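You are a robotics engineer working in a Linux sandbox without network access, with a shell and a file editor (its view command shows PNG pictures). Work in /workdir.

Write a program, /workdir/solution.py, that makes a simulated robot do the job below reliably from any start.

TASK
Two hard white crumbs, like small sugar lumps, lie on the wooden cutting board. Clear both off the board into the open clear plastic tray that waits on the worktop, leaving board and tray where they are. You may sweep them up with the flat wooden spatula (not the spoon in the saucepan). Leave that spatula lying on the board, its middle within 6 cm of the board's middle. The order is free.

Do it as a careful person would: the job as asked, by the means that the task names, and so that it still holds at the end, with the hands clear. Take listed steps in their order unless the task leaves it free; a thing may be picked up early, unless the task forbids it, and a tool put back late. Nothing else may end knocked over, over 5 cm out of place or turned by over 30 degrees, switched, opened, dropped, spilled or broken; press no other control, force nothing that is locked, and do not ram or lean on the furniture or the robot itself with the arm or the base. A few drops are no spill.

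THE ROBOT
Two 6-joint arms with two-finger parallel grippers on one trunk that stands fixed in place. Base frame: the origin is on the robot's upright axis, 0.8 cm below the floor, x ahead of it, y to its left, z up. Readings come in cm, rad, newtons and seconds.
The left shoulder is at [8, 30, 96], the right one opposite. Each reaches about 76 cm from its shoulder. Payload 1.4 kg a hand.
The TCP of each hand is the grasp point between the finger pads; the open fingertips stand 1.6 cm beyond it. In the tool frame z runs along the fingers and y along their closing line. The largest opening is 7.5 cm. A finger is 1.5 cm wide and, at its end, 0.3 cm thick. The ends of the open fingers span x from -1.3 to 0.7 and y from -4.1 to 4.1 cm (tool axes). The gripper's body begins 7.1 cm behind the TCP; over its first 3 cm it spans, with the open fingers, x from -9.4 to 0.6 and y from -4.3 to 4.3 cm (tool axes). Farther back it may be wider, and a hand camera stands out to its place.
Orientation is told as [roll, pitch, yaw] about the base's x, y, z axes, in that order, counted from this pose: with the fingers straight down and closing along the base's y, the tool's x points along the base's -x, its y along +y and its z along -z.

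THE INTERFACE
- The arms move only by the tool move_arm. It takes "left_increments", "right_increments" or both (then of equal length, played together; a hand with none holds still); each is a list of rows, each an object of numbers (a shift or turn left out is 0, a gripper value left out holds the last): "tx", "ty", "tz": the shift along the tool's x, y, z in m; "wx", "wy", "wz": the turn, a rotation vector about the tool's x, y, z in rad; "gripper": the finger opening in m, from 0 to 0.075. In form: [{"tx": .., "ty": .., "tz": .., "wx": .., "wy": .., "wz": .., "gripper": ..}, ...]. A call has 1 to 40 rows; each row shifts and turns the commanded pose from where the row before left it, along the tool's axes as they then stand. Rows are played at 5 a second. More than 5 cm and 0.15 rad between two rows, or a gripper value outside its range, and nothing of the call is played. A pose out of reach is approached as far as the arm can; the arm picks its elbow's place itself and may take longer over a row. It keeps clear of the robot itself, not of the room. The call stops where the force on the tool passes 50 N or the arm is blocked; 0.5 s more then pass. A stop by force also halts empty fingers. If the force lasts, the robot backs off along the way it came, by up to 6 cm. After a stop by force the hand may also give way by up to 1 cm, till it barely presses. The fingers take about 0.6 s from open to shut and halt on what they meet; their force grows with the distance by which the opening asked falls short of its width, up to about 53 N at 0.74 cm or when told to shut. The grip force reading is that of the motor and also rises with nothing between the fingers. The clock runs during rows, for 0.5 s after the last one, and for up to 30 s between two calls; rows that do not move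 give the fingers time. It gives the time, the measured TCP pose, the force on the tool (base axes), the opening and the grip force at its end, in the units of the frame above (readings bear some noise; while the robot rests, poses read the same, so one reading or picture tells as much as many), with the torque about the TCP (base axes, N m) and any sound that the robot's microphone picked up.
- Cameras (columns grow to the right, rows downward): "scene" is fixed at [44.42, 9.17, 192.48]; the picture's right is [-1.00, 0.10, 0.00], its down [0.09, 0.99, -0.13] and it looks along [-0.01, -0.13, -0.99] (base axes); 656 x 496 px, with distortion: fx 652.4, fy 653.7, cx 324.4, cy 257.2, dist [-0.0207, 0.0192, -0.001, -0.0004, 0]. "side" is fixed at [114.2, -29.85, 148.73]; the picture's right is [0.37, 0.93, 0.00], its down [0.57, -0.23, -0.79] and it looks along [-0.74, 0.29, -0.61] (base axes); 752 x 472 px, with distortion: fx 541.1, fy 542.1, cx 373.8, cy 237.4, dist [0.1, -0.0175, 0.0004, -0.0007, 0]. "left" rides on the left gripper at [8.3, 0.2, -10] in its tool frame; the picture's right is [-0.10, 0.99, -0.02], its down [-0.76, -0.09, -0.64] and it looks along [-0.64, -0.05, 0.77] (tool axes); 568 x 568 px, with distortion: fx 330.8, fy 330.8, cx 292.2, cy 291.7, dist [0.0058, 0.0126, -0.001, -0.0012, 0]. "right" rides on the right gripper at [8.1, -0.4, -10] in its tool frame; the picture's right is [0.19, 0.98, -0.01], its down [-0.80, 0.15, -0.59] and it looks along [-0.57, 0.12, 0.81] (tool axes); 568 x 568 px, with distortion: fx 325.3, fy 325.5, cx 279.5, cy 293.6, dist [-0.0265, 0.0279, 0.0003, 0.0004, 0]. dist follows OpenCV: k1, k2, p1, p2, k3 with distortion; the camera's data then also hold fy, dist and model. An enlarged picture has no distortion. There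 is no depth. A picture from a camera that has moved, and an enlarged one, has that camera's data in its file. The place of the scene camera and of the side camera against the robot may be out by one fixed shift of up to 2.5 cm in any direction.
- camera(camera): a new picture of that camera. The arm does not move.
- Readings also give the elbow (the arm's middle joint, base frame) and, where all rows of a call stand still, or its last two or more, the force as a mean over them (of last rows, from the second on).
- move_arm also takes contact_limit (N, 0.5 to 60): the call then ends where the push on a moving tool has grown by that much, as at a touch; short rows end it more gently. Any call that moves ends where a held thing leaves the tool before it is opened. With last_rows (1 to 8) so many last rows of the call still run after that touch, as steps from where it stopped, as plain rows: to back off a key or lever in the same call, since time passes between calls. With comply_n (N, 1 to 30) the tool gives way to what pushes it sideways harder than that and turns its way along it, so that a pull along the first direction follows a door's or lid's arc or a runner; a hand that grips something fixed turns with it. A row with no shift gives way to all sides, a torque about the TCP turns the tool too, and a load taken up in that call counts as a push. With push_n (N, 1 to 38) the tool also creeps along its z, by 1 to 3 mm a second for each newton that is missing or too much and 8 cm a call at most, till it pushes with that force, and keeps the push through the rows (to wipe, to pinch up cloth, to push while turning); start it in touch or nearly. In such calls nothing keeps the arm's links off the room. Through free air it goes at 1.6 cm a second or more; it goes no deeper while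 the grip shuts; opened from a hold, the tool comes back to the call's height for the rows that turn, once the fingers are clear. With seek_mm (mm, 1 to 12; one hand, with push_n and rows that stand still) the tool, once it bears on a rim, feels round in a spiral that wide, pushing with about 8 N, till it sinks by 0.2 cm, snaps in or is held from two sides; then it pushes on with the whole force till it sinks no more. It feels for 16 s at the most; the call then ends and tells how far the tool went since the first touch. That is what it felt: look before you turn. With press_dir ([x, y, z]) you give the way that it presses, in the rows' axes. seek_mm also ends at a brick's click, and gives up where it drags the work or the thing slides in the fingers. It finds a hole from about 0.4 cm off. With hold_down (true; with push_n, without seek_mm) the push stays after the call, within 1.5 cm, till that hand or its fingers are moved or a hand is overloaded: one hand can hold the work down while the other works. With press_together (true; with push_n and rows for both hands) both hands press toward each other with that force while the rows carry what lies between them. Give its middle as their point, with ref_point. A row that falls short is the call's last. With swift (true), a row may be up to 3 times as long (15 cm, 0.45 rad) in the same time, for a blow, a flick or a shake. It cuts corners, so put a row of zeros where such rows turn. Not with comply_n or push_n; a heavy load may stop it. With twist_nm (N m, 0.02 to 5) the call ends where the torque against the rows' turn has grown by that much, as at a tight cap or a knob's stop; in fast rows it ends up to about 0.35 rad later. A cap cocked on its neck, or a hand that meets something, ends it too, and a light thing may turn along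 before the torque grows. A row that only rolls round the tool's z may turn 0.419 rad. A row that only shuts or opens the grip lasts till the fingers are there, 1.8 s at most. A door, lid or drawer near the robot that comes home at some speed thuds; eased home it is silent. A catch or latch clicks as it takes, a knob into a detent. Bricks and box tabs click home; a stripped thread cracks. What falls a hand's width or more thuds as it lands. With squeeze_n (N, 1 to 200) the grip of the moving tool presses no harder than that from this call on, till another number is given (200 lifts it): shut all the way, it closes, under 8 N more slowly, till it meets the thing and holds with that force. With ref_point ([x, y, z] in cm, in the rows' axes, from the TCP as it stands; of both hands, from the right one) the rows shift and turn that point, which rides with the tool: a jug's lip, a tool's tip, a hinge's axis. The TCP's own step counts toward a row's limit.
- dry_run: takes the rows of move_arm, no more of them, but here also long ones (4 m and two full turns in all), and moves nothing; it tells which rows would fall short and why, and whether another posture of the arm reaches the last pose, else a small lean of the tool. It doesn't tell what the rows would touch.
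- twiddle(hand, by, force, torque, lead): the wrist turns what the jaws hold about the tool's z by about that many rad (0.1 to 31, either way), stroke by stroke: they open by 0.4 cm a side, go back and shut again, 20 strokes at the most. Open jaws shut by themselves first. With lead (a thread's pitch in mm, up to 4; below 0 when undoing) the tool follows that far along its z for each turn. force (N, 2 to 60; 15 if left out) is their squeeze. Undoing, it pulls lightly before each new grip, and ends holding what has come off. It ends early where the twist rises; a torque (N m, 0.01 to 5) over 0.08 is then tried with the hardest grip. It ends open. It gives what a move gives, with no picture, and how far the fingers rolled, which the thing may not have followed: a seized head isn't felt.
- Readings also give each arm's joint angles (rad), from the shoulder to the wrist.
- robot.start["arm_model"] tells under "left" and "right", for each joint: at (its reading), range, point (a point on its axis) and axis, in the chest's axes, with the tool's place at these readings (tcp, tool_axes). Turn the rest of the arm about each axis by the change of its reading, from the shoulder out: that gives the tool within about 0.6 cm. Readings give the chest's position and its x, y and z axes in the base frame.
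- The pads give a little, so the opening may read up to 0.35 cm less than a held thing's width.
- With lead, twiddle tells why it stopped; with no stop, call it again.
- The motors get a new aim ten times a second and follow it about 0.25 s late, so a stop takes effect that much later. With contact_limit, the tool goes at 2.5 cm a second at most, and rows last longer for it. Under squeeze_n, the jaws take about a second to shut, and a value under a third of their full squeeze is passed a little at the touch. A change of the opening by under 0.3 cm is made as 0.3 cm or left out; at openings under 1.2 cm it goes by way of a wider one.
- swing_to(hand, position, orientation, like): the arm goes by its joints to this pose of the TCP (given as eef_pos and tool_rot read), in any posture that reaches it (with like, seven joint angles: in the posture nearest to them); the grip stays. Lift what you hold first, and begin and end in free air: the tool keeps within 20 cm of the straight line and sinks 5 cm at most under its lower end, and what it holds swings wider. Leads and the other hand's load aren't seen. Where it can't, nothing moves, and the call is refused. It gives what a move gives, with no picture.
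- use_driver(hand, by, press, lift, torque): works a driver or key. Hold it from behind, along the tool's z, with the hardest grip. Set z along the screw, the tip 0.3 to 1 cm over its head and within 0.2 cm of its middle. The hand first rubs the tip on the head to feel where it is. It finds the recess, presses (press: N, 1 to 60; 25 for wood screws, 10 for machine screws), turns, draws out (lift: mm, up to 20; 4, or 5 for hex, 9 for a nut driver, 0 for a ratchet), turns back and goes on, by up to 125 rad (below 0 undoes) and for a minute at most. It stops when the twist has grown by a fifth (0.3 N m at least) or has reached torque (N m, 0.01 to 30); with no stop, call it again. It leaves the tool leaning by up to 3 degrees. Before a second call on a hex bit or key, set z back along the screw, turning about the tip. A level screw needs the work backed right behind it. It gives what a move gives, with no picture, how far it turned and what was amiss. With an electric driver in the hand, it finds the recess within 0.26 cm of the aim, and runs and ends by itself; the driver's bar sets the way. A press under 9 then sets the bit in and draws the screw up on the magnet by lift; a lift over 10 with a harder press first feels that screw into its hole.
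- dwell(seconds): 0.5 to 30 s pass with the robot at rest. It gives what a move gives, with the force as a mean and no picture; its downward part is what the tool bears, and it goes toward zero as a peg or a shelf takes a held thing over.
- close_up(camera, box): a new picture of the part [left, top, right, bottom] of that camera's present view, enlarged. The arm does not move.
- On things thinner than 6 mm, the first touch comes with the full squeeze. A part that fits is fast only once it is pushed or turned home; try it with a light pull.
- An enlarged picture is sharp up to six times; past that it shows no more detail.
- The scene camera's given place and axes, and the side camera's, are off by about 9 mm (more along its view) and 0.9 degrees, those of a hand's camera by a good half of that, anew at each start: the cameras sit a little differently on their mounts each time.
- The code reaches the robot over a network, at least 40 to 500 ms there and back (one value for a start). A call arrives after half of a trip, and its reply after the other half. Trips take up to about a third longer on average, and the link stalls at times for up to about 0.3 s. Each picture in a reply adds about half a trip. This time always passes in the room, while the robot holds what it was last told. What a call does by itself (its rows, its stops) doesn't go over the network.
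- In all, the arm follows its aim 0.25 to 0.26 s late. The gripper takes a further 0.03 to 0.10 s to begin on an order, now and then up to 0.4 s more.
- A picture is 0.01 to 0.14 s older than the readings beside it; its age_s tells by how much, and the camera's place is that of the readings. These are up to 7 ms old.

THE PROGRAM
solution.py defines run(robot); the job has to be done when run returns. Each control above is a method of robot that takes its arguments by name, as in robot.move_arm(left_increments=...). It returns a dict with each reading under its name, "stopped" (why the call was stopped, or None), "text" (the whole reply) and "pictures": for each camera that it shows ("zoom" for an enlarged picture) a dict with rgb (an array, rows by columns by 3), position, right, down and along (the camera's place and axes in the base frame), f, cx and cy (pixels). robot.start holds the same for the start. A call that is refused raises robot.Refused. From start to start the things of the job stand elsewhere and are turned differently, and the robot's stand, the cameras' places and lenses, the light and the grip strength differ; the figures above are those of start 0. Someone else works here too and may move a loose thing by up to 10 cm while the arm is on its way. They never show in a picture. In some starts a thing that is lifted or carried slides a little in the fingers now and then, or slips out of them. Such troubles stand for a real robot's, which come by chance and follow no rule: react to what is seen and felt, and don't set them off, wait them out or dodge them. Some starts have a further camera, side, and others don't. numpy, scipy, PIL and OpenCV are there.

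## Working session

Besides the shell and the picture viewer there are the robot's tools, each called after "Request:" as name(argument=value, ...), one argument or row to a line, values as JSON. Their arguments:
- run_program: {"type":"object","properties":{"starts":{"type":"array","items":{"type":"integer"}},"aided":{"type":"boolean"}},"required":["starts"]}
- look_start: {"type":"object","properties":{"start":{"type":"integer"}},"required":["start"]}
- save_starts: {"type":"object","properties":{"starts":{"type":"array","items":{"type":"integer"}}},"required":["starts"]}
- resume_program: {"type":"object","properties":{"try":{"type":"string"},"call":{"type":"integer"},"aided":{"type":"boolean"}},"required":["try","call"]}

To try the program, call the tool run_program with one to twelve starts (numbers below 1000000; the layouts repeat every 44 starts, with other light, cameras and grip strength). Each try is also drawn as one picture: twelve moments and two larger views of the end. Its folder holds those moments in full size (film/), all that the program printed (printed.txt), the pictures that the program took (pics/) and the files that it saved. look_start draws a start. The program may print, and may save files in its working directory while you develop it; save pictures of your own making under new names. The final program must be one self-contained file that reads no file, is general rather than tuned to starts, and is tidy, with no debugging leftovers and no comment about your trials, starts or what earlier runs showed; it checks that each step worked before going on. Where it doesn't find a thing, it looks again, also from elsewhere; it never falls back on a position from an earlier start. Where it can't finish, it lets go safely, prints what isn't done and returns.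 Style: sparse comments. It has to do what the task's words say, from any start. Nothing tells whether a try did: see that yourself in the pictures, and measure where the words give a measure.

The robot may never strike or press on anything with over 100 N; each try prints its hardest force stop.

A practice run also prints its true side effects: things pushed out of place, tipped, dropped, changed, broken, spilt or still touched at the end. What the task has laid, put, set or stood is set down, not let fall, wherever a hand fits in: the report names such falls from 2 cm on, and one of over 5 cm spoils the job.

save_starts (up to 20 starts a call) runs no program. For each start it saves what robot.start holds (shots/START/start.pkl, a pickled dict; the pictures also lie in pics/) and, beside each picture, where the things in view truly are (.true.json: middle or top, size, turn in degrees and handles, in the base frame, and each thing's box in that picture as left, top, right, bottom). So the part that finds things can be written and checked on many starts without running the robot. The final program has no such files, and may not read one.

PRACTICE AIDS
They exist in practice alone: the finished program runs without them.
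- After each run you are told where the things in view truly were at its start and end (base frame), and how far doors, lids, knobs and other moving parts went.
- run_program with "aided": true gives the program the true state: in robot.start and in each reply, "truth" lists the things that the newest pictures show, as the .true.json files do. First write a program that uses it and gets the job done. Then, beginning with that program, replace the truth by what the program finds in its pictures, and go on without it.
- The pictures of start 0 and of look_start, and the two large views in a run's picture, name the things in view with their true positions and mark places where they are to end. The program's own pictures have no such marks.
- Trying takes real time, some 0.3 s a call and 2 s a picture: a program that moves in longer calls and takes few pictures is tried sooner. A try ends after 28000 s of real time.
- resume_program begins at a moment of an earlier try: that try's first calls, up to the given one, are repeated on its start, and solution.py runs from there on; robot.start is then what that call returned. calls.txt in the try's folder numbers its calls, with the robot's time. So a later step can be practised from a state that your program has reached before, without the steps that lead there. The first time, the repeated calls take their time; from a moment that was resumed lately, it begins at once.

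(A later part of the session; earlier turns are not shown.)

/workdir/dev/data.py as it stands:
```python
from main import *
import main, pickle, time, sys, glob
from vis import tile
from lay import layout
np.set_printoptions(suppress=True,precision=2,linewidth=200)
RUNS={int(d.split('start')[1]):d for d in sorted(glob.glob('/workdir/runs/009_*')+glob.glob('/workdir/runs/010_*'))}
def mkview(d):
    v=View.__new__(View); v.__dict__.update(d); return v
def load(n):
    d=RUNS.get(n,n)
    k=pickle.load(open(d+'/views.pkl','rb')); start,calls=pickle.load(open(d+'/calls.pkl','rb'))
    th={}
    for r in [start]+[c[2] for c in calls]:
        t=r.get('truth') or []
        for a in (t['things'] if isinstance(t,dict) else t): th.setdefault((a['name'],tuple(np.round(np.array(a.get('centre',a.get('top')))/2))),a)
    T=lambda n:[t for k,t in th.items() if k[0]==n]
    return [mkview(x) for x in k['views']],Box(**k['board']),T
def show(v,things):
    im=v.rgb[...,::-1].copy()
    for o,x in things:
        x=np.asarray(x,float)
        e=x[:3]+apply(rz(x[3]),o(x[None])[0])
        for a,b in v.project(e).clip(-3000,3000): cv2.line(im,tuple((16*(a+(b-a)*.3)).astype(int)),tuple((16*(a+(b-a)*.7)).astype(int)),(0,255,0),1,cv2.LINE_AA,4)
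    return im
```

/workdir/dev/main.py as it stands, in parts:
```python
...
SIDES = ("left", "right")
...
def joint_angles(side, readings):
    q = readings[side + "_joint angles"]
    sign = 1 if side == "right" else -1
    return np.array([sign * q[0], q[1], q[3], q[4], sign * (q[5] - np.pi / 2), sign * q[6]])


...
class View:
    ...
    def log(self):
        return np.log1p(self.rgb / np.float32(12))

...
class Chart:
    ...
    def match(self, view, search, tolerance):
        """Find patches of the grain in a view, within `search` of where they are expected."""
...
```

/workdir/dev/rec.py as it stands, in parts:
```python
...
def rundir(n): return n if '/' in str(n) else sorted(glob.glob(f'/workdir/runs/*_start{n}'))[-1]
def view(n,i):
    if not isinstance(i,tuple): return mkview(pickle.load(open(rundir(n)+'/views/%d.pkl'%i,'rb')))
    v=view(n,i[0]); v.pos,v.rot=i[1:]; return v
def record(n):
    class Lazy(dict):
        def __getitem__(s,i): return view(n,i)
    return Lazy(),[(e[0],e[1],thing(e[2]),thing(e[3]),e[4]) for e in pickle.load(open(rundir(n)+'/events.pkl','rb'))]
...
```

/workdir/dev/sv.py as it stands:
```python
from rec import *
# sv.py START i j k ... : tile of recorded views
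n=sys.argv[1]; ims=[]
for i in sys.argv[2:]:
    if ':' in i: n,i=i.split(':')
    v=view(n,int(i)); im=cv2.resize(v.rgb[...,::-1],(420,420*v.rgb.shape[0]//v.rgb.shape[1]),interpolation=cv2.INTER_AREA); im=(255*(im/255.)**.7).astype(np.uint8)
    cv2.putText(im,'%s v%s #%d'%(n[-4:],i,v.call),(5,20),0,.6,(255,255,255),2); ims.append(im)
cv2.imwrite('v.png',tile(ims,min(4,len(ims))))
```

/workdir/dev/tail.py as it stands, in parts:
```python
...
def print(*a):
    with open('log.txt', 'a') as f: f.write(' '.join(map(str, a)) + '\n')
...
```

```bash
cd /workdir; cat > dev/lg <<'E'
#!/bin/sh
d=$(ls -d /workdir/runs/*_start$1 | tail -1)
grep -v -e '^    #' -e ' view[0-9]' -e '^   lower' -e guess_ -e find_board -e OBSERVE $d/log.txt | sed -E -e 's/  */ /g' -e 's/\[ /[/g' -e 's/ \]/]/g' -e 's/ t[0-9]+$//' -e 's/ \{\}//' -e 's/([0-9]{2}\.[0-9])[0-9]/\1/g' -e 's/ \[1\.[0-9]* 1\.[0-9]*\] h[0-9.]*//g' -e 's/Box|Plan|Spat//g' -e 's/,//g' | cut -c1-${2:-170}
E
dev/lg 229 | grep -v -e find_tray -e find_spat; dev/lg 259 | grep -v -e find_tray
```

```text
 TRUE sugar [77.1 -1.2 98.6] -101.0 [98.0 99.2] {'tilt': 0}
 TRUE food b [78.1 21.9 98.9] 13.0 [95.7 102.1] {'tilt': 0}
 TRUE sugar [66.8 0.8 98.6] -101.0 [98.0 99.2] {'tilt': 0}
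 TRUE wooden [51.8 1.9 96.3] 99.0 [95.7 96.9] {'tilt': 0}
 find_crumbs [([76.9 -1.16 99.2] -10) ([66.6 0.85 99.2] -9)]
PICK_SPATULA #48 [(right 16.7 [52.9 -8.49 97.6] tilt 0.64)]
 fit_spatula [0.59 ([51.8 1.73 96.4] 98 p0.00 L31.2)]
 TRUE wooden [51.9 1.8 96.4] 98.0 [95.8 97.0] {'tilt': 0}
 TRUE wooden [51.4 1.6 101.0] 98.0 [100.4 101.7] {'tilt': 0}
SWEEP #62 [(right 5.3 [56.5 -20.1 102.1] tilt 0.83) ([66.6 0.85 99.2] -9)]
 TRUE wooden [66.6 -12.2 102.4] 69.0 [99.3 105.6] {'tilt': 25}
 TRUE wooden [66.6 -12.6 101.2] 68.0 [98.0 104.4] {'tilt': 25}
 TRUE wooden [66.8 -12.6 101.0] 68.0 [97.9 104.1] {'tilt': 26}
 TRUE wooden [66.9 -12.5 100.9] 68.0 [97.9 103.9] {'tilt': 26}
 TRUE wooden [66.9 -12.5 100.8] 68.0 [98.0 103.5] {'tilt': 27}
 TRUE wooden [66.9 -12.5 100.5] 68.0 [98.0 103.1] {'tilt': 27}
 TRUE wooden [66.8 -12.5 100.5] 68.0 [98.0 103.1] {'tilt': 27}
 TRUE wooden [65.6 -12.6 100.5] 68.0 [98.0 103.0] {'tilt': 27}
 TRUE sugar [65.9 1.3 98.6] -112.0 [98.0 99.2] {'tilt': 0}
 TRUE wooden [64.1 -12.0 100.5] 68.0 [98.0 103.0] {'tilt': 27}
 TRUE sugar [64.5 1.8 98.6] -112.0 [98.0 99.2] {'tilt': 0}
 TRUE wooden [62.7 -11.6 100.5] 68.0 [98.0 103.1] {'tilt': 26}
 TRUE sugar [63.2 2.3 98.6] -112.0 [98.0 99.2] {'tilt': 0}
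 TRUE wooden [61.4 -11.1 100.6] 68.0 [98.0 103.2] {'tilt': 26}
 TRUE wooden [61.9 -11.0 102.2] 68.0 [99.6 104.7] {'tilt': 27}
 TRUE wooden [61.6 -11.1 105.5] 68.0 [102.9 108.0] {'tilt': 27}
 TRUE wooden [68.5 -13.3 102.5] 23.0 [101.4 103.5] {'tilt': 2}
 find_crumbs [([76.9 -1.16 99.2] -11) ([62.9 2.34 99.1] 64)]
SWEEP #80 [(right 11.1 [44.9 -18.5 103.2] tilt 0.86) ([76.9 -1.16 99.2] -11)]
 TRUE wooden [66.0 3.9 104.3] -10.0 [100.7 108.0] {'tilt': 53}
 TRUE wooden [66.0 4.5 101.9] -9.0 [98.0 105.9] {'tilt': 53}
 TRUE wooden [65.9 4.4 101.5] -9.0 [97.6 105.4] {'tilt': 53}
 TRUE wooden [66.0 4.4 101.2] -9.0 [97.3 105.0] {'tilt': 53}
 TRUE sugar [77.1 -1.5 98.6] -99.0 [98.0 99.2] {'tilt': 0}
 TRUE wooden [65.2 3.6 101.2] -9.0 [97.3 105.1] {'tilt': 53}
 TRUE sugar [76.7 -2.9 98.6] -99.0 [98.0 99.2] {'tilt': 0}
 TRUE wooden [64.5 2.2 101.2] -9.0 [97.3 105.1] {'tilt': 53}
 TRUE sugar [76.4 -4.4 98.6] -99.0 [98.0 99.2] {'tilt': 0}
 TRUE wooden [64.0 0.7 101.3] -9.0 [97.3 105.2] {'tilt': 53}
 TRUE sugar [76.0 -5.8 98.6] -99.0 [98.0 99.2] {'tilt': 0}
 TRUE wooden [63.4 -0.6 101.2] -9.0 [97.3 105.2] {'tilt': 53}
 TRUE sugar [75.6 -7.0 98.6] -99.0 [98.0 99.2] {'tilt': 0}
 TRUE wooden [62.9 -1.8 101.3] -9.0 [97.3 105.2] {'tilt': 53}
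 TRUE sugar [75.2 -8.5 98.6] -99.0 [98.0 99.2] {'tilt': 0}
 TRUE wooden [62.3 -3.3 101.3] -9.0 [97.3 105.3] {'tilt': 53}
 TRUE sugar [74.8 -10.0 98.6] -100.0 [98.0 99.2] {'tilt': 0}
 TRUE wooden [61.7 -4.6 101.3] -10.0 [97.4 105.2] {'tilt': 53}
 TRUE sugar [74.5 -11.3 98.6] -100.0 [98.0 99.2] {'tilt': 0}
 TRUE wooden [61.1 -5.9 101.3] -10.0 [97.3 105.2] {'tilt': 53}
 TRUE sugar [74.1 -12.6 98.6] -100.0 [98.0 99.2] {'tilt': 0}
 TRUE wooden [60.6 -7.2 101.3] -10.0 [97.4 105.3] {'tilt': 53}
 TRUE sugar [73.7 -14.1 98.6] -100.0 [98.0 99.2] {'tilt': 0}
 TRUE wooden [59.9 -8.6 101.3] -10.0 [97.4 105.3] {'tilt': 53}
 TRUE sugar [73.4 -15.4 98.6] -100.0 [98.0 99.2] {'tilt': 0}
 TRUE wooden [59.5 -10.0 101.4] -10.0 [97.5 105.3] {'tilt': 53}
 TRUE sugar [73.0 -16.7 98.6] -99.0 [98.0 99.2] {'tilt': 0}
 TRUE wooden [58.9 -11.2 101.3] -10.0 [97.4 105.2] {'tilt': 53}
 TRUE sugar [72.7 -18.0 98.6] -96.0 [98.0 99.2] {'tilt': 0}
 TRUE wooden [58.4 -12.5 101.6] -9.0 [97.8 105.4] {'tilt': 53}
 TRUE sugar [72.5 -19.3 98.6] -87.0 [98.0 99.2] {'tilt': 0}
 TRUE wooden [57.7 -13.9 101.5] -9.0 [97.7 105.4] {'tilt': 54}
 TRUE sugar [72.5 -20.3 98.6] -75.0 [98.0 99.2] {'tilt': 0}
 TRUE wooden [57.3 -15.0 101.5] -9.0 [97.7 105.3] {'tilt': 54}
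 TRUE sugar [72.7 -20.8 98.6] -68.0 [98.0 99.2] {'tilt': 0}
 TRUE wooden [56.7 -16.5 101.6] -9.0 [97.8 105.3] {'tilt': 54}
 TRUE wooden [56.1 -17.9 101.6] -9.0 [97.8 105.3] {'tilt': 54}
 TRUE wooden [55.6 -19.2 101.5] -9.0 [97.7 105.3] {'tilt': 54}
 TRUE wooden [55.7 -18.7 102.4] -9.0 [98.6 106.2] {'tilt': 54}
 TRUE wooden [55.4 -18.6 105.5] -9.0 [101.7 109.4] {'tilt': 54}
 TRUE wooden [67.9 -11.6 102.4] 40.0 [101.2 103.5] {'tilt': 2}
 find_crumbs [([72.4 -20.8 99.1] 26) ([62.9 2.34 99.1] 65)]
SWEEP #110 [(right 8.4 [52.1 -7.36 103.1] tilt 0.86) ([72.4 -20.8 99.1] 26)]
 TRUE wooden [67.1 -9.3 103.7] -46.0 [100.0 107.5] {'tilt': 52}
 TRUE wooden [67.2 -9.2 102.4] -46.0 [98.6 106.1] {'tilt': 52}
 TRUE wooden [67.1 -9.3 101.8] -46.0 [98.0 105.5] {'tilt': 52}
 TRUE wooden [67.1 -9.3 101.2] -46.0 [97.5 105.0] {'tilt': 52}
 TRUE sugar [72.1 -21.3 98.6] -62.0 [98.0 99.2] {'tilt': 0}
 TRUE wooden [65.9 -10.0 101.6] -46.0 [97.9 105.3] {'tilt': 52}
 TRUE sugar [71.2 -22.1 98.6] -52.0 [98.0 99.2] {'tilt': 0}
 TRUE wooden [64.6 -10.7 101.5] -46.0 [97.7 105.2] {'tilt': 52}
 TRUE sugar [70.2 -22.9 98.6] -46.0 [98.0 99.2] {'tilt': 0}
 TRUE wooden [63.5 -11.4 101.5] -46.0 [97.8 105.3] {'tilt': 52}
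 TRUE sugar [69.0 -23.9 98.6] -47.0 [98.0 99.2] {'tilt': 0}
 TRUE wooden [62.3 -12.3 101.3] -47.0 [97.6 105.1] {'tilt': 52}
 TRUE sugar [67.9 -24.9 98.6] -47.0 [98.0 99.2] {'tilt': 0}
 TRUE wooden [61.1 -13.2 101.6] -47.0 [97.8 105.3] {'tilt': 52}
 TRUE sugar [66.8 -25.8 98.6] -47.0 [98.0 99.2] {'tilt': 0}
 TRUE wooden [60.0 -14.0 101.5] -47.0 [97.8 105.3] {'tilt': 52}
 TRUE wooden [60.6 -13.7 103.4] -47.0 [99.8 107.1] {'tilt': 53}
 TRUE wooden [60.3 -13.9 106.8] -47.0 [103.1 110.5] {'tilt': 53}
 TRUE wooden [68.2 -11.3 102.3] 39.0 [101.3 103.2] {'tilt': 2}
 find_crumbs [([66.4 -25.9 99.1] 29) ([62.9 2.36 99.1] -19)]
LAY_SPATULA #128 [(right 0.9 [59.7 -17.3 99.8] tilt 0.64)]
 TRUE wooden [68.5 -12.0 101.6] 36.0 [100.9 102.4] {'tilt': 1}
 TRUE wooden [68.5 -11.5 99.2] 36.0 [98.4 99.9] {'tilt': 1}
 TRUE wooden [68.5 -11.4 98.7] 36.0 [98.0 99.4] {'tilt': 1}
 TRUE wooden [68.6 -11.4 98.7] 36.0 [97.9 99.4] {'tilt': 1}
 TRUE wooden [68.6 -11.4 98.8] 36.0 [97.9 99.6] {'tilt': 1}
 TRUE wooden [68.6 -11.5 98.7] 36.0 [97.9 99.4] {'tilt': 2}
 TRUE wooden [68.8 -11.6 98.6] 36.0 [97.0 100.2] {'tilt': 20}
 find_crumbs [([66.5 -25.8 99.1] 33) ([62.9 2.4 99.1] 66)]
PICK_CRUMB #149 [(left 1.4 [62.1 2.77 99.4] tilt 0.90) ([62.9 2.4 99.1] 66)]
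 refind_crumb [0.40 ([62.9 2.34 99.2] 66)]
 TRUE sugar [62.9 2.4 98.6] -115.0 [98.0 99.2] {'tilt': 1}
 TRUE sugar [62.9 2.4 102.5] -115.0 [101.9 103.1] {'tilt': 0}
DROP_CRUMB #158 [(left 6.7 [73.0 20.8 103.8] tilt 1.19)]
 TRUE sugar [74.1 20.2 106.3] -101.0 [105.5 107.1] {'tilt': 17}
 fit_tray [0.40 ([77.9 21.8 102.3] 12 [16.6 9.42] h6.5)]
 TRUE sugar [74.4 20.2 103.1] -101.0 [102.3 103.9] {'tilt': 15}
 TRUE sugar [80.1 20.1 96.9] -153.0 [96.1 97.7] {'tilt': 90}
 find_crumbs [([66.5 -25.7 99.2] 26) ([79.8 20.1 97.6] 33)]
PICK_CRUMB #178 [(right 3.1 [65.7 -25.9 99.5] tilt 0.82) ([66.5 -25.7 99.2] 26)]
 refind_crumb [0.41 ([66.4 -26.2 98.6] 26)]
 TRUE sugar [66.8 -26.3 98.6] -53.0 [98.0 99.2] {'tilt': 0}
 TRUE sugar [66.6 -26.3 102.6] -53.0 [102.0 103.2] {'tilt': 0}
SET_CRUMB_DOWN #188 [(right 37.6 [61.0 -4.37 99.5] tilt 0.85)]
 TRUE sugar [62.0 -4.4 102.1] -32.0 [101.5 102.7] {'tilt': 0}
 TRUE sugar [61.9 -4.1 99.2] -32.0 [98.6 99.8] {'tilt': 1}
 TRUE sugar [61.9 -4.1 98.6] -32.0 [98.0 99.2] {'tilt': 1}
 TRUE sugar [62.1 -4.0 98.6] -32.0 [98.0 99.2] {'tilt': 0}
 find_crumbs [([79.9 20.1 97.7] 34) ([61.8 -4.07 99.1] 59)]
PICK_CRUMB #207 [(right 1.9 [61.2 -4.75 99.4] tilt 0.89) ([61.8 -4.07 99.1] 59)]
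 refind_crumb [0.35 ([61.8 -4.09 99.1] 59)]
 TRUE sugar [62.0 -4.0 98.6] -41.0 [98.0 99.2] {'tilt': 0}
 TRUE sugar [61.6 -4.1 102.6] -41.0 [102.0 103.2] {'tilt': 1}
SET_CRUMB_DOWN #216 [(right 36.8 [61.5 -1.37 99.4] tilt 0.89)]
 TRUE sugar [62.6 -1.3 102.1] -63.0 [101.5 102.7] {'tilt': 0}
 TRUE sugar [62.6 -0.8 99.0] -63.0 [98.4 99.6] {'tilt': 1}
 TRUE sugar [62.5 -0.9 98.6] -63.0 [98.0 99.2] {'tilt': 1}
 TRUE sugar [62.6 -0.8 98.6] -63.0 [98.0 99.2] {'tilt': 0}
 find_crumbs [([79.9 20.1 97.7] 28) ([62.3 -0.9 99.1] 28)]
PICK_CRUMB #235 [(right 2.4 [61.5 -1.27 99.4] tilt 0.88) ([62.3 -0.9 99.1] 28)]
 refind_crumb [0.36 ([62.2 -0.87 99.1] 28)]
 TRUE sugar [62.6 -0.8 98.6] -65.0 [98.1 99.2] {'tilt': 0}
 TRUE sugar [61.9 -1.2 102.7] -65.0 [102.1 103.3] {'tilt': 1}
SET_CRUMB_DOWN #244 [(right 37.0 [61.3 -2.83 99.4] tilt 0.88)]
 TRUE sugar [62.2 -1.9 101.3] -63.0 [100.7 101.9] {'tilt': 1}
 TRUE sugar [62.4 -2.2 99.3] -63.0 [98.7 99.9] {'tilt': 1}
 TRUE sugar [62.4 -2.3 98.8] -63.0 [98.2 99.4] {'tilt': 1}
 TRUE sugar [62.5 -2.2 98.6] -63.0 [98.0 99.2] {'tilt': 1}
 TRUE sugar [62.7 -2.1 98.6] -63.0 [98.0 99.2] {'tilt': 0}
 find_crumbs [([79.9 20.0 97.7] 27) ([62.3 -2.25 99.1] 20)]
PICK_CRUMB #264 [(right 1.5 [61.5 -2.56 99.4] tilt 0.89) ([62.3 -2.25 99.1] 20)]
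 refind_crumb [0.35 ([62.0 -2.37 98.3] 20)]
 TRUE sugar [62.5 -2.3 98.6] -70.0 [98.0 99.2] {'tilt': 0}
 TRUE sugar [62.3 -2.4 102.5] -70.0 [101.9 103.1] {'tilt': 0}
SET_CRUMB_DOWN #275 [(right 36.5 [61.5 -1.37 99.4] tilt 0.91)]
 TRUE sugar [62.4 -1.0 102.7] -64.0 [102.1 103.3] {'tilt': 0}
 TRUE sugar [62.6 -0.9 98.7] -64.0 [98.1 99.4] {'tilt': 2}
 TRUE sugar [62.6 -0.9 98.6] -64.0 [98.0 99.2] {'tilt': 1}
 TRUE sugar [62.7 -0.8 98.6] -64.0 [98.0 99.2] {'tilt': 0}
 find_crumbs [([79.9 20.0 97.7] 32) ([62.4 -0.94 99.1] 27)]
PICK_CRUMB #295 [(right 1.9 [61.6 -1.39 99.4] tilt 0.89) ([62.4 -0.94 99.1] 27)]
 refind_crumb [0.35 ([62.3 -0.9 99.1] 27)]
 TRUE wooden [68.8 -11.6 98.6] 35.0 [97.0 100.2] {'tilt': 20}
 TRUE sugar [62.6 -0.7 98.6] -59.0 [98.0 99.2] {'tilt': 0}
 TRUE sugar [62.5 -0.7 102.4] -59.0 [101.8 103.0] {'tilt': 0}
SET_CRUMB_DOWN #304 [(right 36.5 [61.5 -1.38 99.4] tilt 0.91)]
 TRUE sugar [62.5 -1.2 100.9] -62.0 [100.3 101.6] {'tilt': 1}
 TRUE sugar [62.5 -0.9 99.5] -62.0 [98.9 100.1] {'tilt': 1}
 TRUE sugar [62.4 -1.0 98.9] -62.0 [98.3 99.5] {'tilt': 1}
 TRUE sugar [62.5 -0.9 98.6] -62.0 [98.0 99.2] {'tilt': 1}
 TRUE sugar [62.7 -0.8 98.6] -62.0 [98.0 99.2] {'tilt': 0}
 find_crumbs [([79.9 20.0 97.7] 33) ([62.3 -0.95 99.1] 35)]
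PICK_CRUMB #324 [(left 5.9 [61.5 -0.52 99.4] tilt 0.90) ([62.3 -0.95 99.1] 35)]
 refind_crumb [0.37 ([62.3 -1.09 99.2] 35)]
Traceback (most recent call last):
 File "solution.py" line 1552 in run
 try: _f(robot)
 ~~^^^^^^^
 File "solution.py" line 1480 in run
 if not job.cycle():
 ~~~~~~~~~^^
 File "solution.py" line 1464 in cycle
 if not any(arm.held for arm in self.arms) and not self.pick_next(self.takers()):
 ~~~~~~~~~~~~~~^^^^^^^^^^^^^^^
 File "solution.py" line 1435 in pick_next
 self.pick_crumb(*min(options key=first)[1:])
 ~~~~~~~~~~~~~~~^^^^^^^^^^^^^^^^^^^^^^^^^^^^^^
 File "solution.py" line 1542 in g
 print(name.upper() if cls is not Arm else ' ' + name '#%d' % len(CALLS) _short(a) 't%.0f' % (time.time() - T0)); return f(self *a)
 ~^^^^^^^^^^
 File "solution.py" line 1333 in pick_crumb
 arm.lower(pos + seen.top - crumb.top rot 0.5)
 ~~~~~~~~~^^^^^^^^^^^^^^^^^^^^^^^^^^^^^^^^^^^^^^
 File "solution.py" line 1542 in g
 print(name.upper() if cls is not Arm else ' ' + name '#%d' % len(CALLS) _short(a) 't%.0f' % (time.time() - T0)); return f(self *a)
 ~^^^^^^^^^^
 File "solution.py" line 817 in lower
 stalled = self.nudge(pos + (height - step) * UP rot) > step - 0.15
 ~~~~~~~~~~^^^^^^^^^^^^^^^^^^^^^^^^^^^^^^^^^
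 File "solution.py" line 809 in nudge
 self.go(self.raised(pos + lag * [0.7 0.7 1] rot 0) pace=0.4)
 ~~~~~~~^^^^^^^^^^^^^^^^^^^^^^^^^^^^^^^^^^^^^^^^^^^^^^^^^^^^^^^^^^
 File "solution.py" line 804 in go
 self.play([q - self.offset for q in waypoints] **options)
 ~~~~~~~~~^^^^^^^^^^^^^^^^^^^^^^^^^^^^^^^^^^^^^^^^^^^^^^^^^
 File "solution.py" line 1506 in _play
 try: _f(self commands **k)
 ~~^^^^^^^^^^^^^^^^^^^^^
 File "solution.py" line 798 in play
 stopped = self.link.call("move_arm" **part **options)["stopped"]
 ~~~~~~~~~~~~~~^^^^^^^^^^^^^^^^^^^^^^^^^^^^^^^
 File "solution.py" line 1494 in _call
 assert len(CALLS) < 330 'too long'
 ^^^^^^^^^^^^^^^^
AssertionError: too long

END real time 1116 cpu 127 rss 383 calls 330 views 94
 TRUE sugar [76.1 12.0 97.8] -82.0 [97.2 98.4] {'tilt': 0}
 TRUE food b [69.9 31.1 98.1] -8.0 [94.9 101.2] {'tilt': 0}
 TRUE sugar [65.7 10.5 97.8] -82.0 [97.2 98.4] {'tilt': 0}
 TRUE wooden [52.0 1.0 95.5] -92.0 [94.9 96.1] {'tilt': 0}
 find_spatula [0.68 0.46 0.42 0.46 0.49 0.47]([51.2 1.32 95.2] -92 p0.00 L31.7)
 find_spatula [0.70 0.70 0.46 0.46 0.15 0.48 0.48]([51.2 1.39 95.2] -92 p0.00 L31.6)
 find_crumbs [([65.0 10.7 97.9] 7) ([75.6 12.2 97.9] 8)]
PICK_CRUMB #52 [(left 2.3 [64.1 10.8 98.2] tilt 0.85) ([65.0 10.7 97.9] 7)]
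 refind_crumb [0.44 ([65.0 10.7 97.9] 7)]
 TRUE sugar [65.3 10.5 98.4] -95.0 [97.8 99.0] {'tilt': 0}
 TRUE sugar [64.2 10.9 101.9] -95.0 [101.3 102.5] {'tilt': 0}
DROP_CRUMB #59 [(left 5.4 [67.0 32.3 101.0] tilt 0.92)]
 TRUE sugar [67.9 31.6 104.7] -98.0 [104.0 105.5] {'tilt': 9}
 fit_tray [0.49 ([69.3 31.6 100.9] 172 [16.8 9.25] h6.2)]
 TRUE sugar [68.2 31.7 102.0] -98.0 [101.3 102.8] {'tilt': 8}
 TRUE sugar [68.2 31.7 100.8] -98.0 [100.1 101.6] {'tilt': 8}
 TRUE sugar [68.3 31.7 100.7] -98.0 [99.9 101.4] {'tilt': 8}
 TRUE sugar [68.3 31.8 100.1] -98.0 [99.3 100.8] {'tilt': 8}
 TRUE sugar [69.6 32.3 95.9] 87.0 [95.3 96.5] {'tilt': 180}
 find_spatula [0.67 0.67 0.44 0.46 0.33 0.46 0.43]([51.2 1.37 95.1] -92 p0.00 L31.8)
 find_crumbs [([69.0 32.8 96.0] 85) ([75.6 12.3 97.9] 8)]
PICK_SPATULA #83 [(left 20.7 [51.5 12. 96.1] tilt 0.75)]
 fit_spatula [0.57 ([51.2 1.57 95.1] -92 p0.00 L31.8)]
 TRUE wooden [52.3 1.0 95.6] -92.0 [94.9 96.3] {'tilt': 1}
 TRUE wooden [53.7 0.7 100.8] -92.0 [99.6 102.1] {'tilt': 8}
SWEEP #95 [(left 9.7 [44.8 1.82 100.3] tilt 0.71) ([75.6 12.3 97.9] 8)]
 TRUE wooden [55.8 7.2 95.5] -80.0 [94.9 96.1] {'tilt': 0}
Looking again: the left arm was stopped: stopped in row 9 (left hand): the held thing left the tool; the commanded pose is now the measured one.
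Looking again: the left hand has lost its hold.
 find_spatula [0.33 0.68 0.33 0.47 0.41 0.47 0.46]([54.9 7.45 95.2] -81 p0.00 L31.9)
 find_spatula [0.69 0.69 0.48 0.36 0.41 0.47 0.51]([54.9 7.46 95.2] -81 p0.00 L31.9)
 find_crumbs [([69.0 32.8 96.0] -3) ([75.6 12.3 97.9] 7)]
PICK_SPATULA #115 [(left 26.9 [53.1 17.8 96.3] tilt 0.60)]
 fit_spatula [0.58 ([54.9 7.47 95.2] -81 p0.00 L31.9)]
 TRUE wooden [55.9 7.2 95.6] -81.0 [94.9 96.2] {'tilt': 0}
 TRUE wooden [55.3 7.3 100.2] -81.0 [99.6 100.9] {'tilt': 0}
SWEEP #126 [(left 9.7 [44.9 1.81 100.3] tilt 0.58) ([75.6 12.3 97.9] 7)]
 TRUE wooden [66.2 21.5 101.0] -21.0 [98.3 103.7] {'tilt': 12}
 TRUE wooden [66.4 21.5 99.8] -21.0 [97.1 102.5] {'tilt': 11}
 TRUE wooden [66.4 21.5 99.4] -21.0 [96.7 102.0] {'tilt': 11}
 TRUE wooden [66.5 21.5 98.9] -21.0 [96.3 101.6] {'tilt': 12}
 TRUE wooden [66.7 21.5 98.7] -21.0 [96.3 101.2] {'tilt': 12}
 TRUE wooden [66.6 21.5 98.7] -21.0 [96.3 101.1] {'tilt': 11}
 TRUE wooden [66.0 20.4 98.7] -20.0 [96.3 101.2] {'tilt': 12}
 TRUE sugar [75.5 10.8 97.8] -93.0 [97.2 98.4] {'tilt': 0}
 TRUE wooden [65.5 19.0 98.7] -20.0 [96.3 101.1] {'tilt': 12}
 TRUE sugar [74.9 9.8 97.8] -108.0 [97.2 98.4] {'tilt': 0}
 TRUE wooden [65.0 17.8 98.6] -20.0 [96.2 101.0] {'tilt': 12}
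 TRUE sugar [74.3 8.4 97.8] -111.0 [97.2 98.4] {'tilt': 0}
 TRUE wooden [64.1 16.4 98.7] -21.0 [96.3 101.1] {'tilt': 12}
 TRUE sugar [73.8 7.2 97.8] -110.0 [97.2 98.4] {'tilt': 0}
 TRUE wooden [63.7 15.2 98.6] -20.0 [96.2 101.0] {'tilt': 12}
 TRUE sugar [73.2 5.8 97.8] -111.0 [97.2 98.4] {'tilt': 0}
 TRUE wooden [63.1 13.8 98.7] -21.0 [96.2 101.1] {'tilt': 12}
 TRUE sugar [72.7 4.6 97.8] -111.0 [97.2 98.4] {'tilt': 0}
 TRUE wooden [62.6 12.6 98.6] -21.0 [96.2 101.1] {'tilt': 12}
 TRUE sugar [72.2 3.2 97.8] -111.0 [97.2 98.4] {'tilt': 0}
 TRUE wooden [62.0 11.2 98.6] -21.0 [96.2 101.0] {'tilt': 12}
 TRUE sugar [71.6 1.9 97.8] -110.0 [97.2 98.4] {'tilt': 0}
 TRUE wooden [61.3 10.0 98.6] -20.0 [96.2 101.0] {'tilt': 12}
 TRUE sugar [70.8 0.5 97.8] -111.0 [97.2 98.4] {'tilt': 0}
 TRUE wooden [60.5 8.6 98.7] -21.0 [96.2 101.1] {'tilt': 12}
 TRUE sugar [70.2 -0.6 97.8] -111.0 [97.2 98.4] {'tilt': 0}
 TRUE wooden [59.8 7.5 98.9] -21.0 [96.4 101.3] {'tilt': 12}
 TRUE sugar [69.7 -2.0 97.8] -111.0 [97.2 98.4] {'tilt': 0}
 TRUE wooden [59.4 6.2 99.4] -21.0 [97.1 101.6] {'tilt': 12}
 TRUE sugar [69.1 -3.3 97.8] -111.0 [97.2 98.4] {'tilt': 0}
 TRUE wooden [58.8 4.8 99.1] -21.0 [96.9 101.3] {'tilt': 11}
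 TRUE sugar [68.5 -4.6 97.8] -111.0 [97.2 98.4] {'tilt': 0}
 TRUE wooden [58.2 3.5 98.6] -21.0 [96.3 100.8] {'tilt': 12}
 TRUE sugar [68.0 -6.0 97.8] -111.0 [97.2 98.4] {'tilt': 0}
 TRUE wooden [57.6 2.2 98.6] -21.0 [96.3 100.9] {'tilt': 12}
 TRUE sugar [67.4 -7.2 97.8] -111.0 [97.2 98.4] {'tilt': 0}
 TRUE wooden [57.0 0.9 98.8] -21.0 [96.5 101.1] {'tilt': 12}
 TRUE sugar [66.8 -8.6 97.8] -111.0 [97.2 98.4] {'tilt': 0}
 TRUE wooden [56.4 -0.4 98.9] -21.0 [96.5 101.2] {'tilt': 12}
 TRUE sugar [66.3 -9.8 97.8] -111.0 [97.2 98.4] {'tilt': 0}
 TRUE wooden [55.9 -1.6 98.7] -21.0 [96.3 101.0] {'tilt': 12}
 TRUE sugar [66.3 -9.9 97.8] -111.0 [97.2 98.4] {'tilt': 0}
 TRUE wooden [55.8 -1.3 99.1] -21.0 [96.6 101.6] {'tilt': 13}
 TRUE wooden [55.5 -1.0 102.9] -21.0 [100.5 105.3] {'tilt': 12}
 TRUE wooden [65.4 4.3 101.0] -23.0 [100.1 102.0] {'tilt': 2}
 find_crumbs [([65.7 -9.77 97.9] -19)]
LAY_SPATULA #157 [(left 33.9 [55.7 6.63 98.4] tilt 0.60)]
 TRUE wooden [64.6 1.4 100.2] -33.0 [99.2 101.2] {'tilt': 2}
 TRUE wooden [65.1 1.0 98.4] -34.0 [97.2 99.5] {'tilt': 2}
 TRUE wooden [65.4 0.8 98.1] -34.0 [97.1 99.1] {'tilt': 2}
 TRUE wooden [65.5 0.7 98.0] -34.0 [97.1 98.8] {'tilt': 1}
 TRUE wooden [65.7 0.7 97.9] -34.0 [97.2 98.6] {'tilt': 1}
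 TRUE wooden [65.7 0.6 97.9] -34.0 [97.1 98.7] {'tilt': 1}
 TRUE wooden [66.0 0.5 98.0] -34.0 [97.0 99.0] {'tilt': 2}
 TRUE wooden [66.1 0.5 97.9] -34.0 [97.2 98.5] {'tilt': 0}
 find_spatula [0.66 0.52 0.43 0.34 0.34 0.65 0.42]([65.4 0.72 97.4] -34 p-0.00 L31.8)
 find_crumbs [([69.0 32.8 96.0] -3) ([65.7 -9.77 97.9] -20)]
PICK_CRUMB #179 [(right 3.3 [64.8 -9.84 98.1] tilt 0.88) ([65.7 -9.77 97.9] -20)]
 refind_crumb [0.38 ([65.7 -10.0 97.9] -20)]
 TRUE sugar [66.3 -10.7 98.2] -102.0 [97.6 98.8] {'tilt': 0}
 TRUE sugar [65.6 -10.7 101.6] -102.0 [101.0 102.2] {'tilt': 0}
SET_CRUMB_DOWN #187 [(right 38.9 [62.5 -4.05 98.2] tilt 0.87)]
 TRUE sugar [63.5 -4.6 100.6] -85.0 [100.0 101.2] {'tilt': 1}
 TRUE sugar [63.6 -4.6 100.6] -85.0 [99.9 101.2] {'tilt': 1}
 TRUE sugar [63.8 -4.3 98.6] -85.0 [98.0 99.3] {'tilt': 2}
 TRUE sugar [63.8 -4.2 98.1] -84.0 [97.5 98.8] {'tilt': 2}
 TRUE sugar [64.0 -4.1 97.9] -84.0 [97.2 98.5] {'tilt': 1}
 TRUE sugar [63.9 -4.2 97.9] -84.0 [97.3 98.5] {'tilt': 0}
 TRUE sugar [63.9 -4.2 97.8] -84.0 [97.2 98.4] {'tilt': 0}
 find_spatula [0.63 0.51 0.33 0.50 0.43 0.63 0.43]([65.4 0.71 97.4] -33 p-0.00 L31.6)
 find_crumbs [([63.2 -4.09 97.8] 12) ([69.0 32.8 96.0] 85)]
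PICK_CRUMB #210 [(right 1.3 [62.4 -4.35 98.2] tilt 0.88) ([63.2 -4.09 97.8] 12)]
 refind_crumb [0.40 ([63.2 -4.09 97.8] 12)]
 TRUE sugar [64.0 -4.4 97.9] -74.0 [97.2 98.5] {'tilt': 0}
 TRUE sugar [63.8 -4.5 101.5] -74.0 [100.9 102.2] {'tilt': 0}
SET_CRUMB_DOWN #221 [(right 38.5 [62.4 -2.8 98.1] tilt 0.91)]
 TRUE sugar [63.0 -2.4 100.2] -51.0 [99.6 100.9] {'tilt': 2}
 TRUE sugar [63.7 -3.0 98.5] -51.0 [97.8 99.1] {'tilt': 2}
 TRUE sugar [63.8 -2.9 98.2] -51.0 [97.5 98.8] {'tilt': 2}
 TRUE sugar [63.9 -2.9 97.9] -51.0 [97.3 98.5] {'tilt': 1}
 TRUE sugar [64.1 -2.8 97.9] -51.0 [97.2 98.5] {'tilt': 0}
 TRUE sugar [64.1 -2.8 97.8] -51.0 [97.2 98.4] {'tilt': 0}
 find_spatula [0.63 0.52 0.48 0.38 0.34 0.63 0.45]([65.5 0.78 97.4] -34 p0.00 L31.6)
 find_crumbs [([69.0 32.8 96.0] -3) ([63.5 -2.7 97.9] 39)]
PICK_CRUMB #244 [(right 2.4 [62.7 -3.15 98.1] tilt 0.90) ([63.5 -2.7 97.9] 39)]
 refind_crumb [0.38 ([63.4 -2.91 97.4] 39)]
 TRUE sugar [64.5 -3.4 97.8] -60.0 [97.2 98.4] {'tilt': 0}
 TRUE sugar [64.2 -3.5 101.5] -60.0 [100.9 102.2] {'tilt': 0}
SET_CRUMB_DOWN #254 [(right 38.3 [62.4 -2.83 98.1] tilt 0.92)]
 TRUE sugar [63.4 -2.6 101.5] -49.0 [100.9 102.1] {'tilt': 0}
 TRUE sugar [63.7 -2.8 98.0] -49.0 [97.4 98.6] {'tilt': 2}
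 TRUE sugar [63.9 -2.9 97.9] -49.0 [97.2 98.5] {'tilt': 1}
 TRUE sugar [64.1 -2.9 97.9] -49.0 [97.2 98.5] {'tilt': 0}
 TRUE sugar [64.1 -2.8 97.8] -49.0 [97.2 98.4] {'tilt': 0}
 find_spatula [0.64 0.51 0.46 0.35 0.48 0.63 0.45]([65.4 0.74 97.5] -34 p0.00 L31.6)
 find_crumbs [([69.0 32.8 96.0] -3) ([63.5 -2.76 97.9] 42)]
PICK_CRUMB #277 [(right 2.3 [62.7 -3.26 98.1] tilt 0.89) ([63.5 -2.76 97.9] 42)]
 refind_crumb [0.37 ([63.4 -2.93 97.5] 42)]
 TRUE sugar [64.6 -3.8 97.8] -56.0 [97.3 98.4] {'tilt': 0}
 TRUE sugar [64.1 -4.0 101.2] -57.0 [100.6 101.8] {'tilt': 0}
SET_CRUMB_DOWN #286 [(right 38.7 [62.4 -2.73 98.1] tilt 0.89)]
 TRUE sugar [63.6 -3.3 100.7] -57.0 [100.0 101.3] {'tilt': 2}
 TRUE sugar [63.7 -3.1 98.6] -57.0 [98.0 99.3] {'tilt': 3}
 TRUE sugar [63.7 -3.0 98.0] -57.0 [97.4 98.7] {'tilt': 3}
 TRUE sugar [63.8 -3.0 97.9] -57.0 [97.2 98.5] {'tilt': 2}
 TRUE sugar [63.9 -2.9 97.9] -57.0 [97.2 98.5] {'tilt': 2}
 TRUE sugar [64.0 -2.9 97.8] -57.0 [97.2 98.4] {'tilt': 0}
END real time 1044 cpu 121 rss 355 calls 295 views 82
```

```bash
cd /workdir; sed -i 's/-e OBSERVE/-e OBSERVE -e TRUE/' dev/lg; cat > dev/ln <<'E'
#!/bin/sh
# ln START A B : move lines of calls A..B
d=$(ls -d /workdir/runs/*_start$1 | tail -1)
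awk -v a=$2 -v b=$3 'match($0,/#[0-9]+/){n=substr($0,RSTART+1,RLENGTH-1)+0} n>=a && n<=b' $d/log.txt | grep -v TRUE | sed -E -e 's/  */ /g' -e 's/\[ /[/g' -e 's/ \]/]/g' -e 's/,//g' | cut -c1-${4:-140}
E
chmod +x dev/ln; dev/ln 259 54 59; dev/ln 259 84 96; dev/ln 259 183 187
```

```text
 #54 172s l [64.04 10.97 102.13] dp [-0.14 0.16 0.4] dq [0.3 0.1 -1.2 1.3 0.6 -0.3] F [-4.7 1.9 -1.5] gap 4.25 
 #55 view21 left True 47 play 5.4 noise 0.50 z 96.79
 refind_crumb [0.44 Box([65.06 10.79 97.96] 7 [1.75 1.75] h1.1)]
 lower #55 [[64.2 10.86 98.25] ndarray 0.50] t256
 #56 174s l [64.38 10.91 98.5] dp [0.12 0.14 -1.07] dq [0.3 1.1 -0.3 0.4 0.3 -0.4] F [9.5 -3.8 3.1] gap 4.25 
 #57 176s l [64.35 10.79 98.48] dp [0.22 0.03 -0.57] dq [0.2 0.9 -0.6 0.1 0.3 -0.4] F [8.6 -4.2 3.0] gap 4.25 
 #58 180s l [64.2 10.87 98.9] dp [0.06 0.11 -0.15] dq [0.1 0.5 -0.8 0.6 -0.1 -0.1] F [9.4 -2.8 2.9] gap 1.69 
 #59 183s l [63.63 11.17 102.59] dp [0.18 0.06 0.2] dq [0.2 0.8 -1.7 0.7 0.1 -0.] F [10.2 -4.9 5.6] gap 1.69 
DROP_CRUMB #59 [Plan(left 5.4 [67.01 32.33 101.04] tilt 0.92)] t274
 #84 238s l [27.11 24.19 118.61] dp [0.04 0.13 -0.04] dq [0.5 0.1 0. 0.1 0.2 0.] F [-2.3 -2.8 -2.5] gap 0.0 
 #85 240s l [27.09 24.12 118.61] dp [0.02 0.06 -0.04] dq [0.3 0.1 0. 0.1 0.2 -0.1] F [-1.6 0.2 -3.6] gap 3.2 
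 #86 244s l [51.75 11.92 100.15] dp [0.21 -0.09 0.58] dq [-0.2 -1.5 1.4 -1.8 -0.6 -0.2] F [-2.9 -0.2 1.1] gap 3.2 
 #87 view31 left True 14 play 3.1 noise 0.40 z 96.79
 #88 view32 scene True 30 play 0.0 noise 0.28 z 96.79
 #89 view33 side True 22 play 0.0 noise 0.28 z 96.79
 fit_spatula [0.57 Spat([51.28 1.57 95.16] -92 p0.00 L31.8)]
 lower #89 [[51.61 12.2 96.12] ndarray 1.30] t375
 #90 247s l [51.45 12.26 96.99] dp [0.01 -0.01 -0.65] dq [-0.2 1.2 -1. 0.7 -0.6 -0.4] F [0.6 -1.1 0.4] gap 3.2 
 #91 248s l [51.63 12.22 96.71] dp [0.03 0.01 -0.42] dq [-0.2 1. -1.1 0.8 -0.6 -0.4] F [5.7 -0.2 3.0] gap 3.2 
 #92 249s l [51.62 12.19 96.27] dp [0.04 -0. -0.35] dq [-0.1 0.8 -0.9 0.6 -0.5 -0.4] F [7.9 -0.8 4.4] gap 3.2 
 #93 249s l [51.5 12.2 96.19] dp [-0.09 0. 0.07] dq [-0.2 0.5 -1.2 1.1 -0.5 -0.4] F [8.2 -0.4 4.0] gap 3.2 
 #94 252s l [51.62 12.15 96.23] dp [0.02 -0.05 0.12] dq [-0.2 0.4 -1.1 0.7 -0.3 -0.1] F [1.6 0.2 0.0] gap 1.26 
 #95 254s l [53.57 11.88 101.32] dp [2.07 -0.39 0.76] dq [0. -0.1 -0.3 -5.3 -0.2 0.1] F [-7.0 -0.5 -5.4] gap 1.26 
SWEEP #95 [Plan(left 9.7 [44.85 1.82 100.35] tilt 0.71) Box([75.62 12.3 97.96] 8 [1.74 1.74] h1.2)] t390
 #96 258s l [53.63 17.88 104.74] dp [0. 0. 0.] dq [0. 0. 0. 0. 0. 0.] F [-0.6 0.1 -1.4] gap 0.0 stopped in row 9 (left hand): the held thing
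Looking again: the left arm was stopped: stopped in row 9 (left hand): the held thing left the tool; the commanded pose is now the measured 
Looking again: the left hand has lost its hold.
 #183 view56 right True 26 play 3.1 noise 0.68 z 96.79
 refind_crumb [0.38 Box([65.77 -10.03 97.96] -20 [1.75 1.75] h1.2)]
 lower #183 [[64.89 -10.1 98.19] ndarray 0.50] t677
 #184 432s r [64.86 -10.07 98.31] dp [-0.35 0.55 -1.25] dq [0.5 -0. 2.2 -0.9 -0.2 0.] F [9.7 4.0 2.0] gap 4.18 
 #185 433s r [64.93 -10.04 98.18] dp [-0.21 0.45 -0.87] dq [0.4 -0.1 1.8 -1.1 -0.3 -0.1] F [9.1 3.6 2.4] gap 4.18 
 #186 438s r [64.7 -10.15 98.47] dp [-0.45 0.33 -0.59] dq [0.4 -0.8 2.3 -0.8 -0.3 -0.1] F [3.3 2.1 1.2] gap 2.09 
 #187 440s r [64.51 -10.23 102.21] dp [-0.2 -0.09 0.24] dq [0. -2.4 4.2 -2.3 -0.1 -0.3] F [-9.4 -5.3 -2.8] gap 2.09 
SET_CRUMB_DOWN #187 [Plan(right 38.9 [62.55 -4.05 98.21] tilt 0.87)] t694
```

```bash
cd /workdir/dev; python - <<'E'
from rec import *
s,C=pickle.load(open(rundir(259)+'/calls.pkl','rb'))
for i in (85,93,94,95):
    r=C[i][2]; print(i+1,np.degrees(joint_angles('left',r)),[l for l in r['text'].split('\n') if not l.startswith(('left_','right_','chest','time','true','tru'))][:2].__str__()[:300])
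E
python sv.py 259 31 32 33
```

```text
86 [-13.58  46.81  35.01  82.39  40.1   76.72] ["left joints allow a turn about the tool's z of: [0.698, -0.175]"]
94 [-13.01  44.98  47.38  73.63  40.5   77.69] ["left joints allow a turn about the tool's z of: [0.698, -0.698]"]
95 [-12.89  49.9   27.22  82.68  40.32  77.92] ["left joints allow a turn about the tool's z of: [0.698, 0.0]"]
96 [-11.12  39.3   35.81  75.57  22.51  54.6 ] ["left joints allow a turn about the tool's z of: [1.047, -0.349]", 'stopped in row 9 (left hand): the held thing left the tool; the commanded pose is now the measured one']
```

View /workdir/dev/v.png

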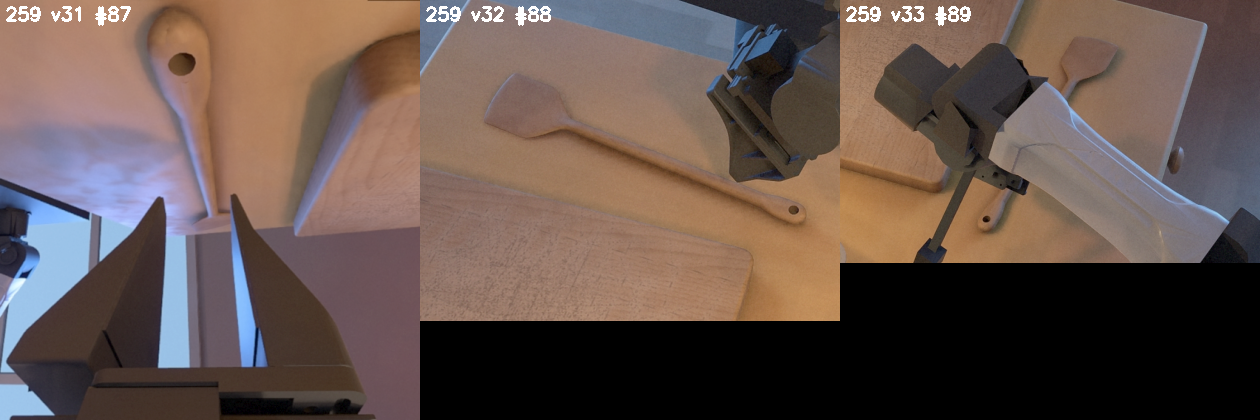

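```bash
cd /workdir/dev; python - <<'E'
from rec import *
print(np.degrees(view(259,31).offset))
s,C=pickle.load(open(rundir(259)+'/calls.pkl','rb'))
print([np.degrees(j['range']) for j in s['arm_model']['left']['joints']] if 'joints' in s['arm_model']['left'] else s['arm_model']['left'])
for n in (222,225,229,259):
    V,E=record(n); o={}
    for i in range(5,40):
        v=V[i]
        if v.camera in SIDES and v.points is not None: o.setdefault(v.camera,[]).append(v.offset)
    print(n,{k:np.degrees(np.mean(x[-5:],0)).round(1).tolist() for k,x in o.items()})
E
grep -h ' view[0-9]' ../runs/015_start259/log.txt | awk '$4=="True" && $3!="scene" && $3!="side"{printf "%s%s ", substr($3,1,1), $7}'
```

```text
[ 0.94  0.65  0.96  3.13  1.31 -1.52]
{'at': [-0.63146, 0.02129, 0.0, 1.58301, 1.51669, 1.58074, -0.62954], 'range': [[-2.58309, 3.01942], [-1.53589, 2.05949], [0.0, 0.0], [0.03491, 3.05433], [-1.53589, 1.53589], [0.03491, 3.10669], [-2.05949, 2.05949]], 'point': [[6.0, 30.0, -4.09], [7.62, 31.18, 0.0], [7.62, 31.18, 0.0], [8.07, 31.51, 26.39], [27.99, 46.08, 31.57], [31.3, 48.51, 24.25], [28.15, 46.25, 20.64]], 'axis': [[0.0, 0.0, -1.0], [-0.5903, 0.8072, 0.0], [0.0, 0.0, 0.0], [-0.5903, 0.8072, 0.0], [-0.5903, 0.8072, 0.0], [0.807, 0.5902, 0.0206], [-0.0107, -0.0202, 0.9997]], 'slides': [False, False, False, False, False, False, False], 'tcp': [23.89, 46.5, 7.5], 'tool_axes': [[-0.9999, -0.0019, -0.0108], [-0.0021, 0.9998, 0.0201], [0.0107, 0.0202, -0.9997]]}
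222 {'left': [-0.3, 0.3, -0.3, -1.9, -0.3, 1.1], 'right': [0.1, -0.6, -0.5, 0.9, 0.9, 0.9]}
225 {'right': [1.2, -1.8, 1.7, -5.3, 0.9, 0.4], 'left': [0.0, 0.7, -1.6, -1.0, 0.0, -1.6]}
229 {'right': [0.8, -0.1, 0.2, 0.8, 2.2, 2.6], 'left': [0.3, 0.8, -0.5, 2.0, 0.7, -0.7]}
259 {'left': [1.2, 0.8, 0.9, 2.8, 1.3, -1.3], 'right': [-0.1, 0.4, 0.7, 3.1, -0.4, -1.7]}
l0.7 l0.5 l1.4 l2.0 l1.1 l1.4 r0.2 r0.6 r1.9 r1.0 l1.3 l1.1 l1.2 l5.4 l0.8 l0.9 l1.9 l0.6 l3.1 l1.3 l0.8 l1.7 l1.8 l1.0 l1.5 l3.0 l3.5 l2.8 l2.6 l2.4 l1.6 l2.0 r3.1 r1.0 l2.5 l0.5 l1.5 l1.5 r1.9 r2.2 l1.5 l0.7 l2.2 l2.8 r1.4 r1.4 l1.7 l0.6 l3.3 l0.5 r4.2 r1.8 
```

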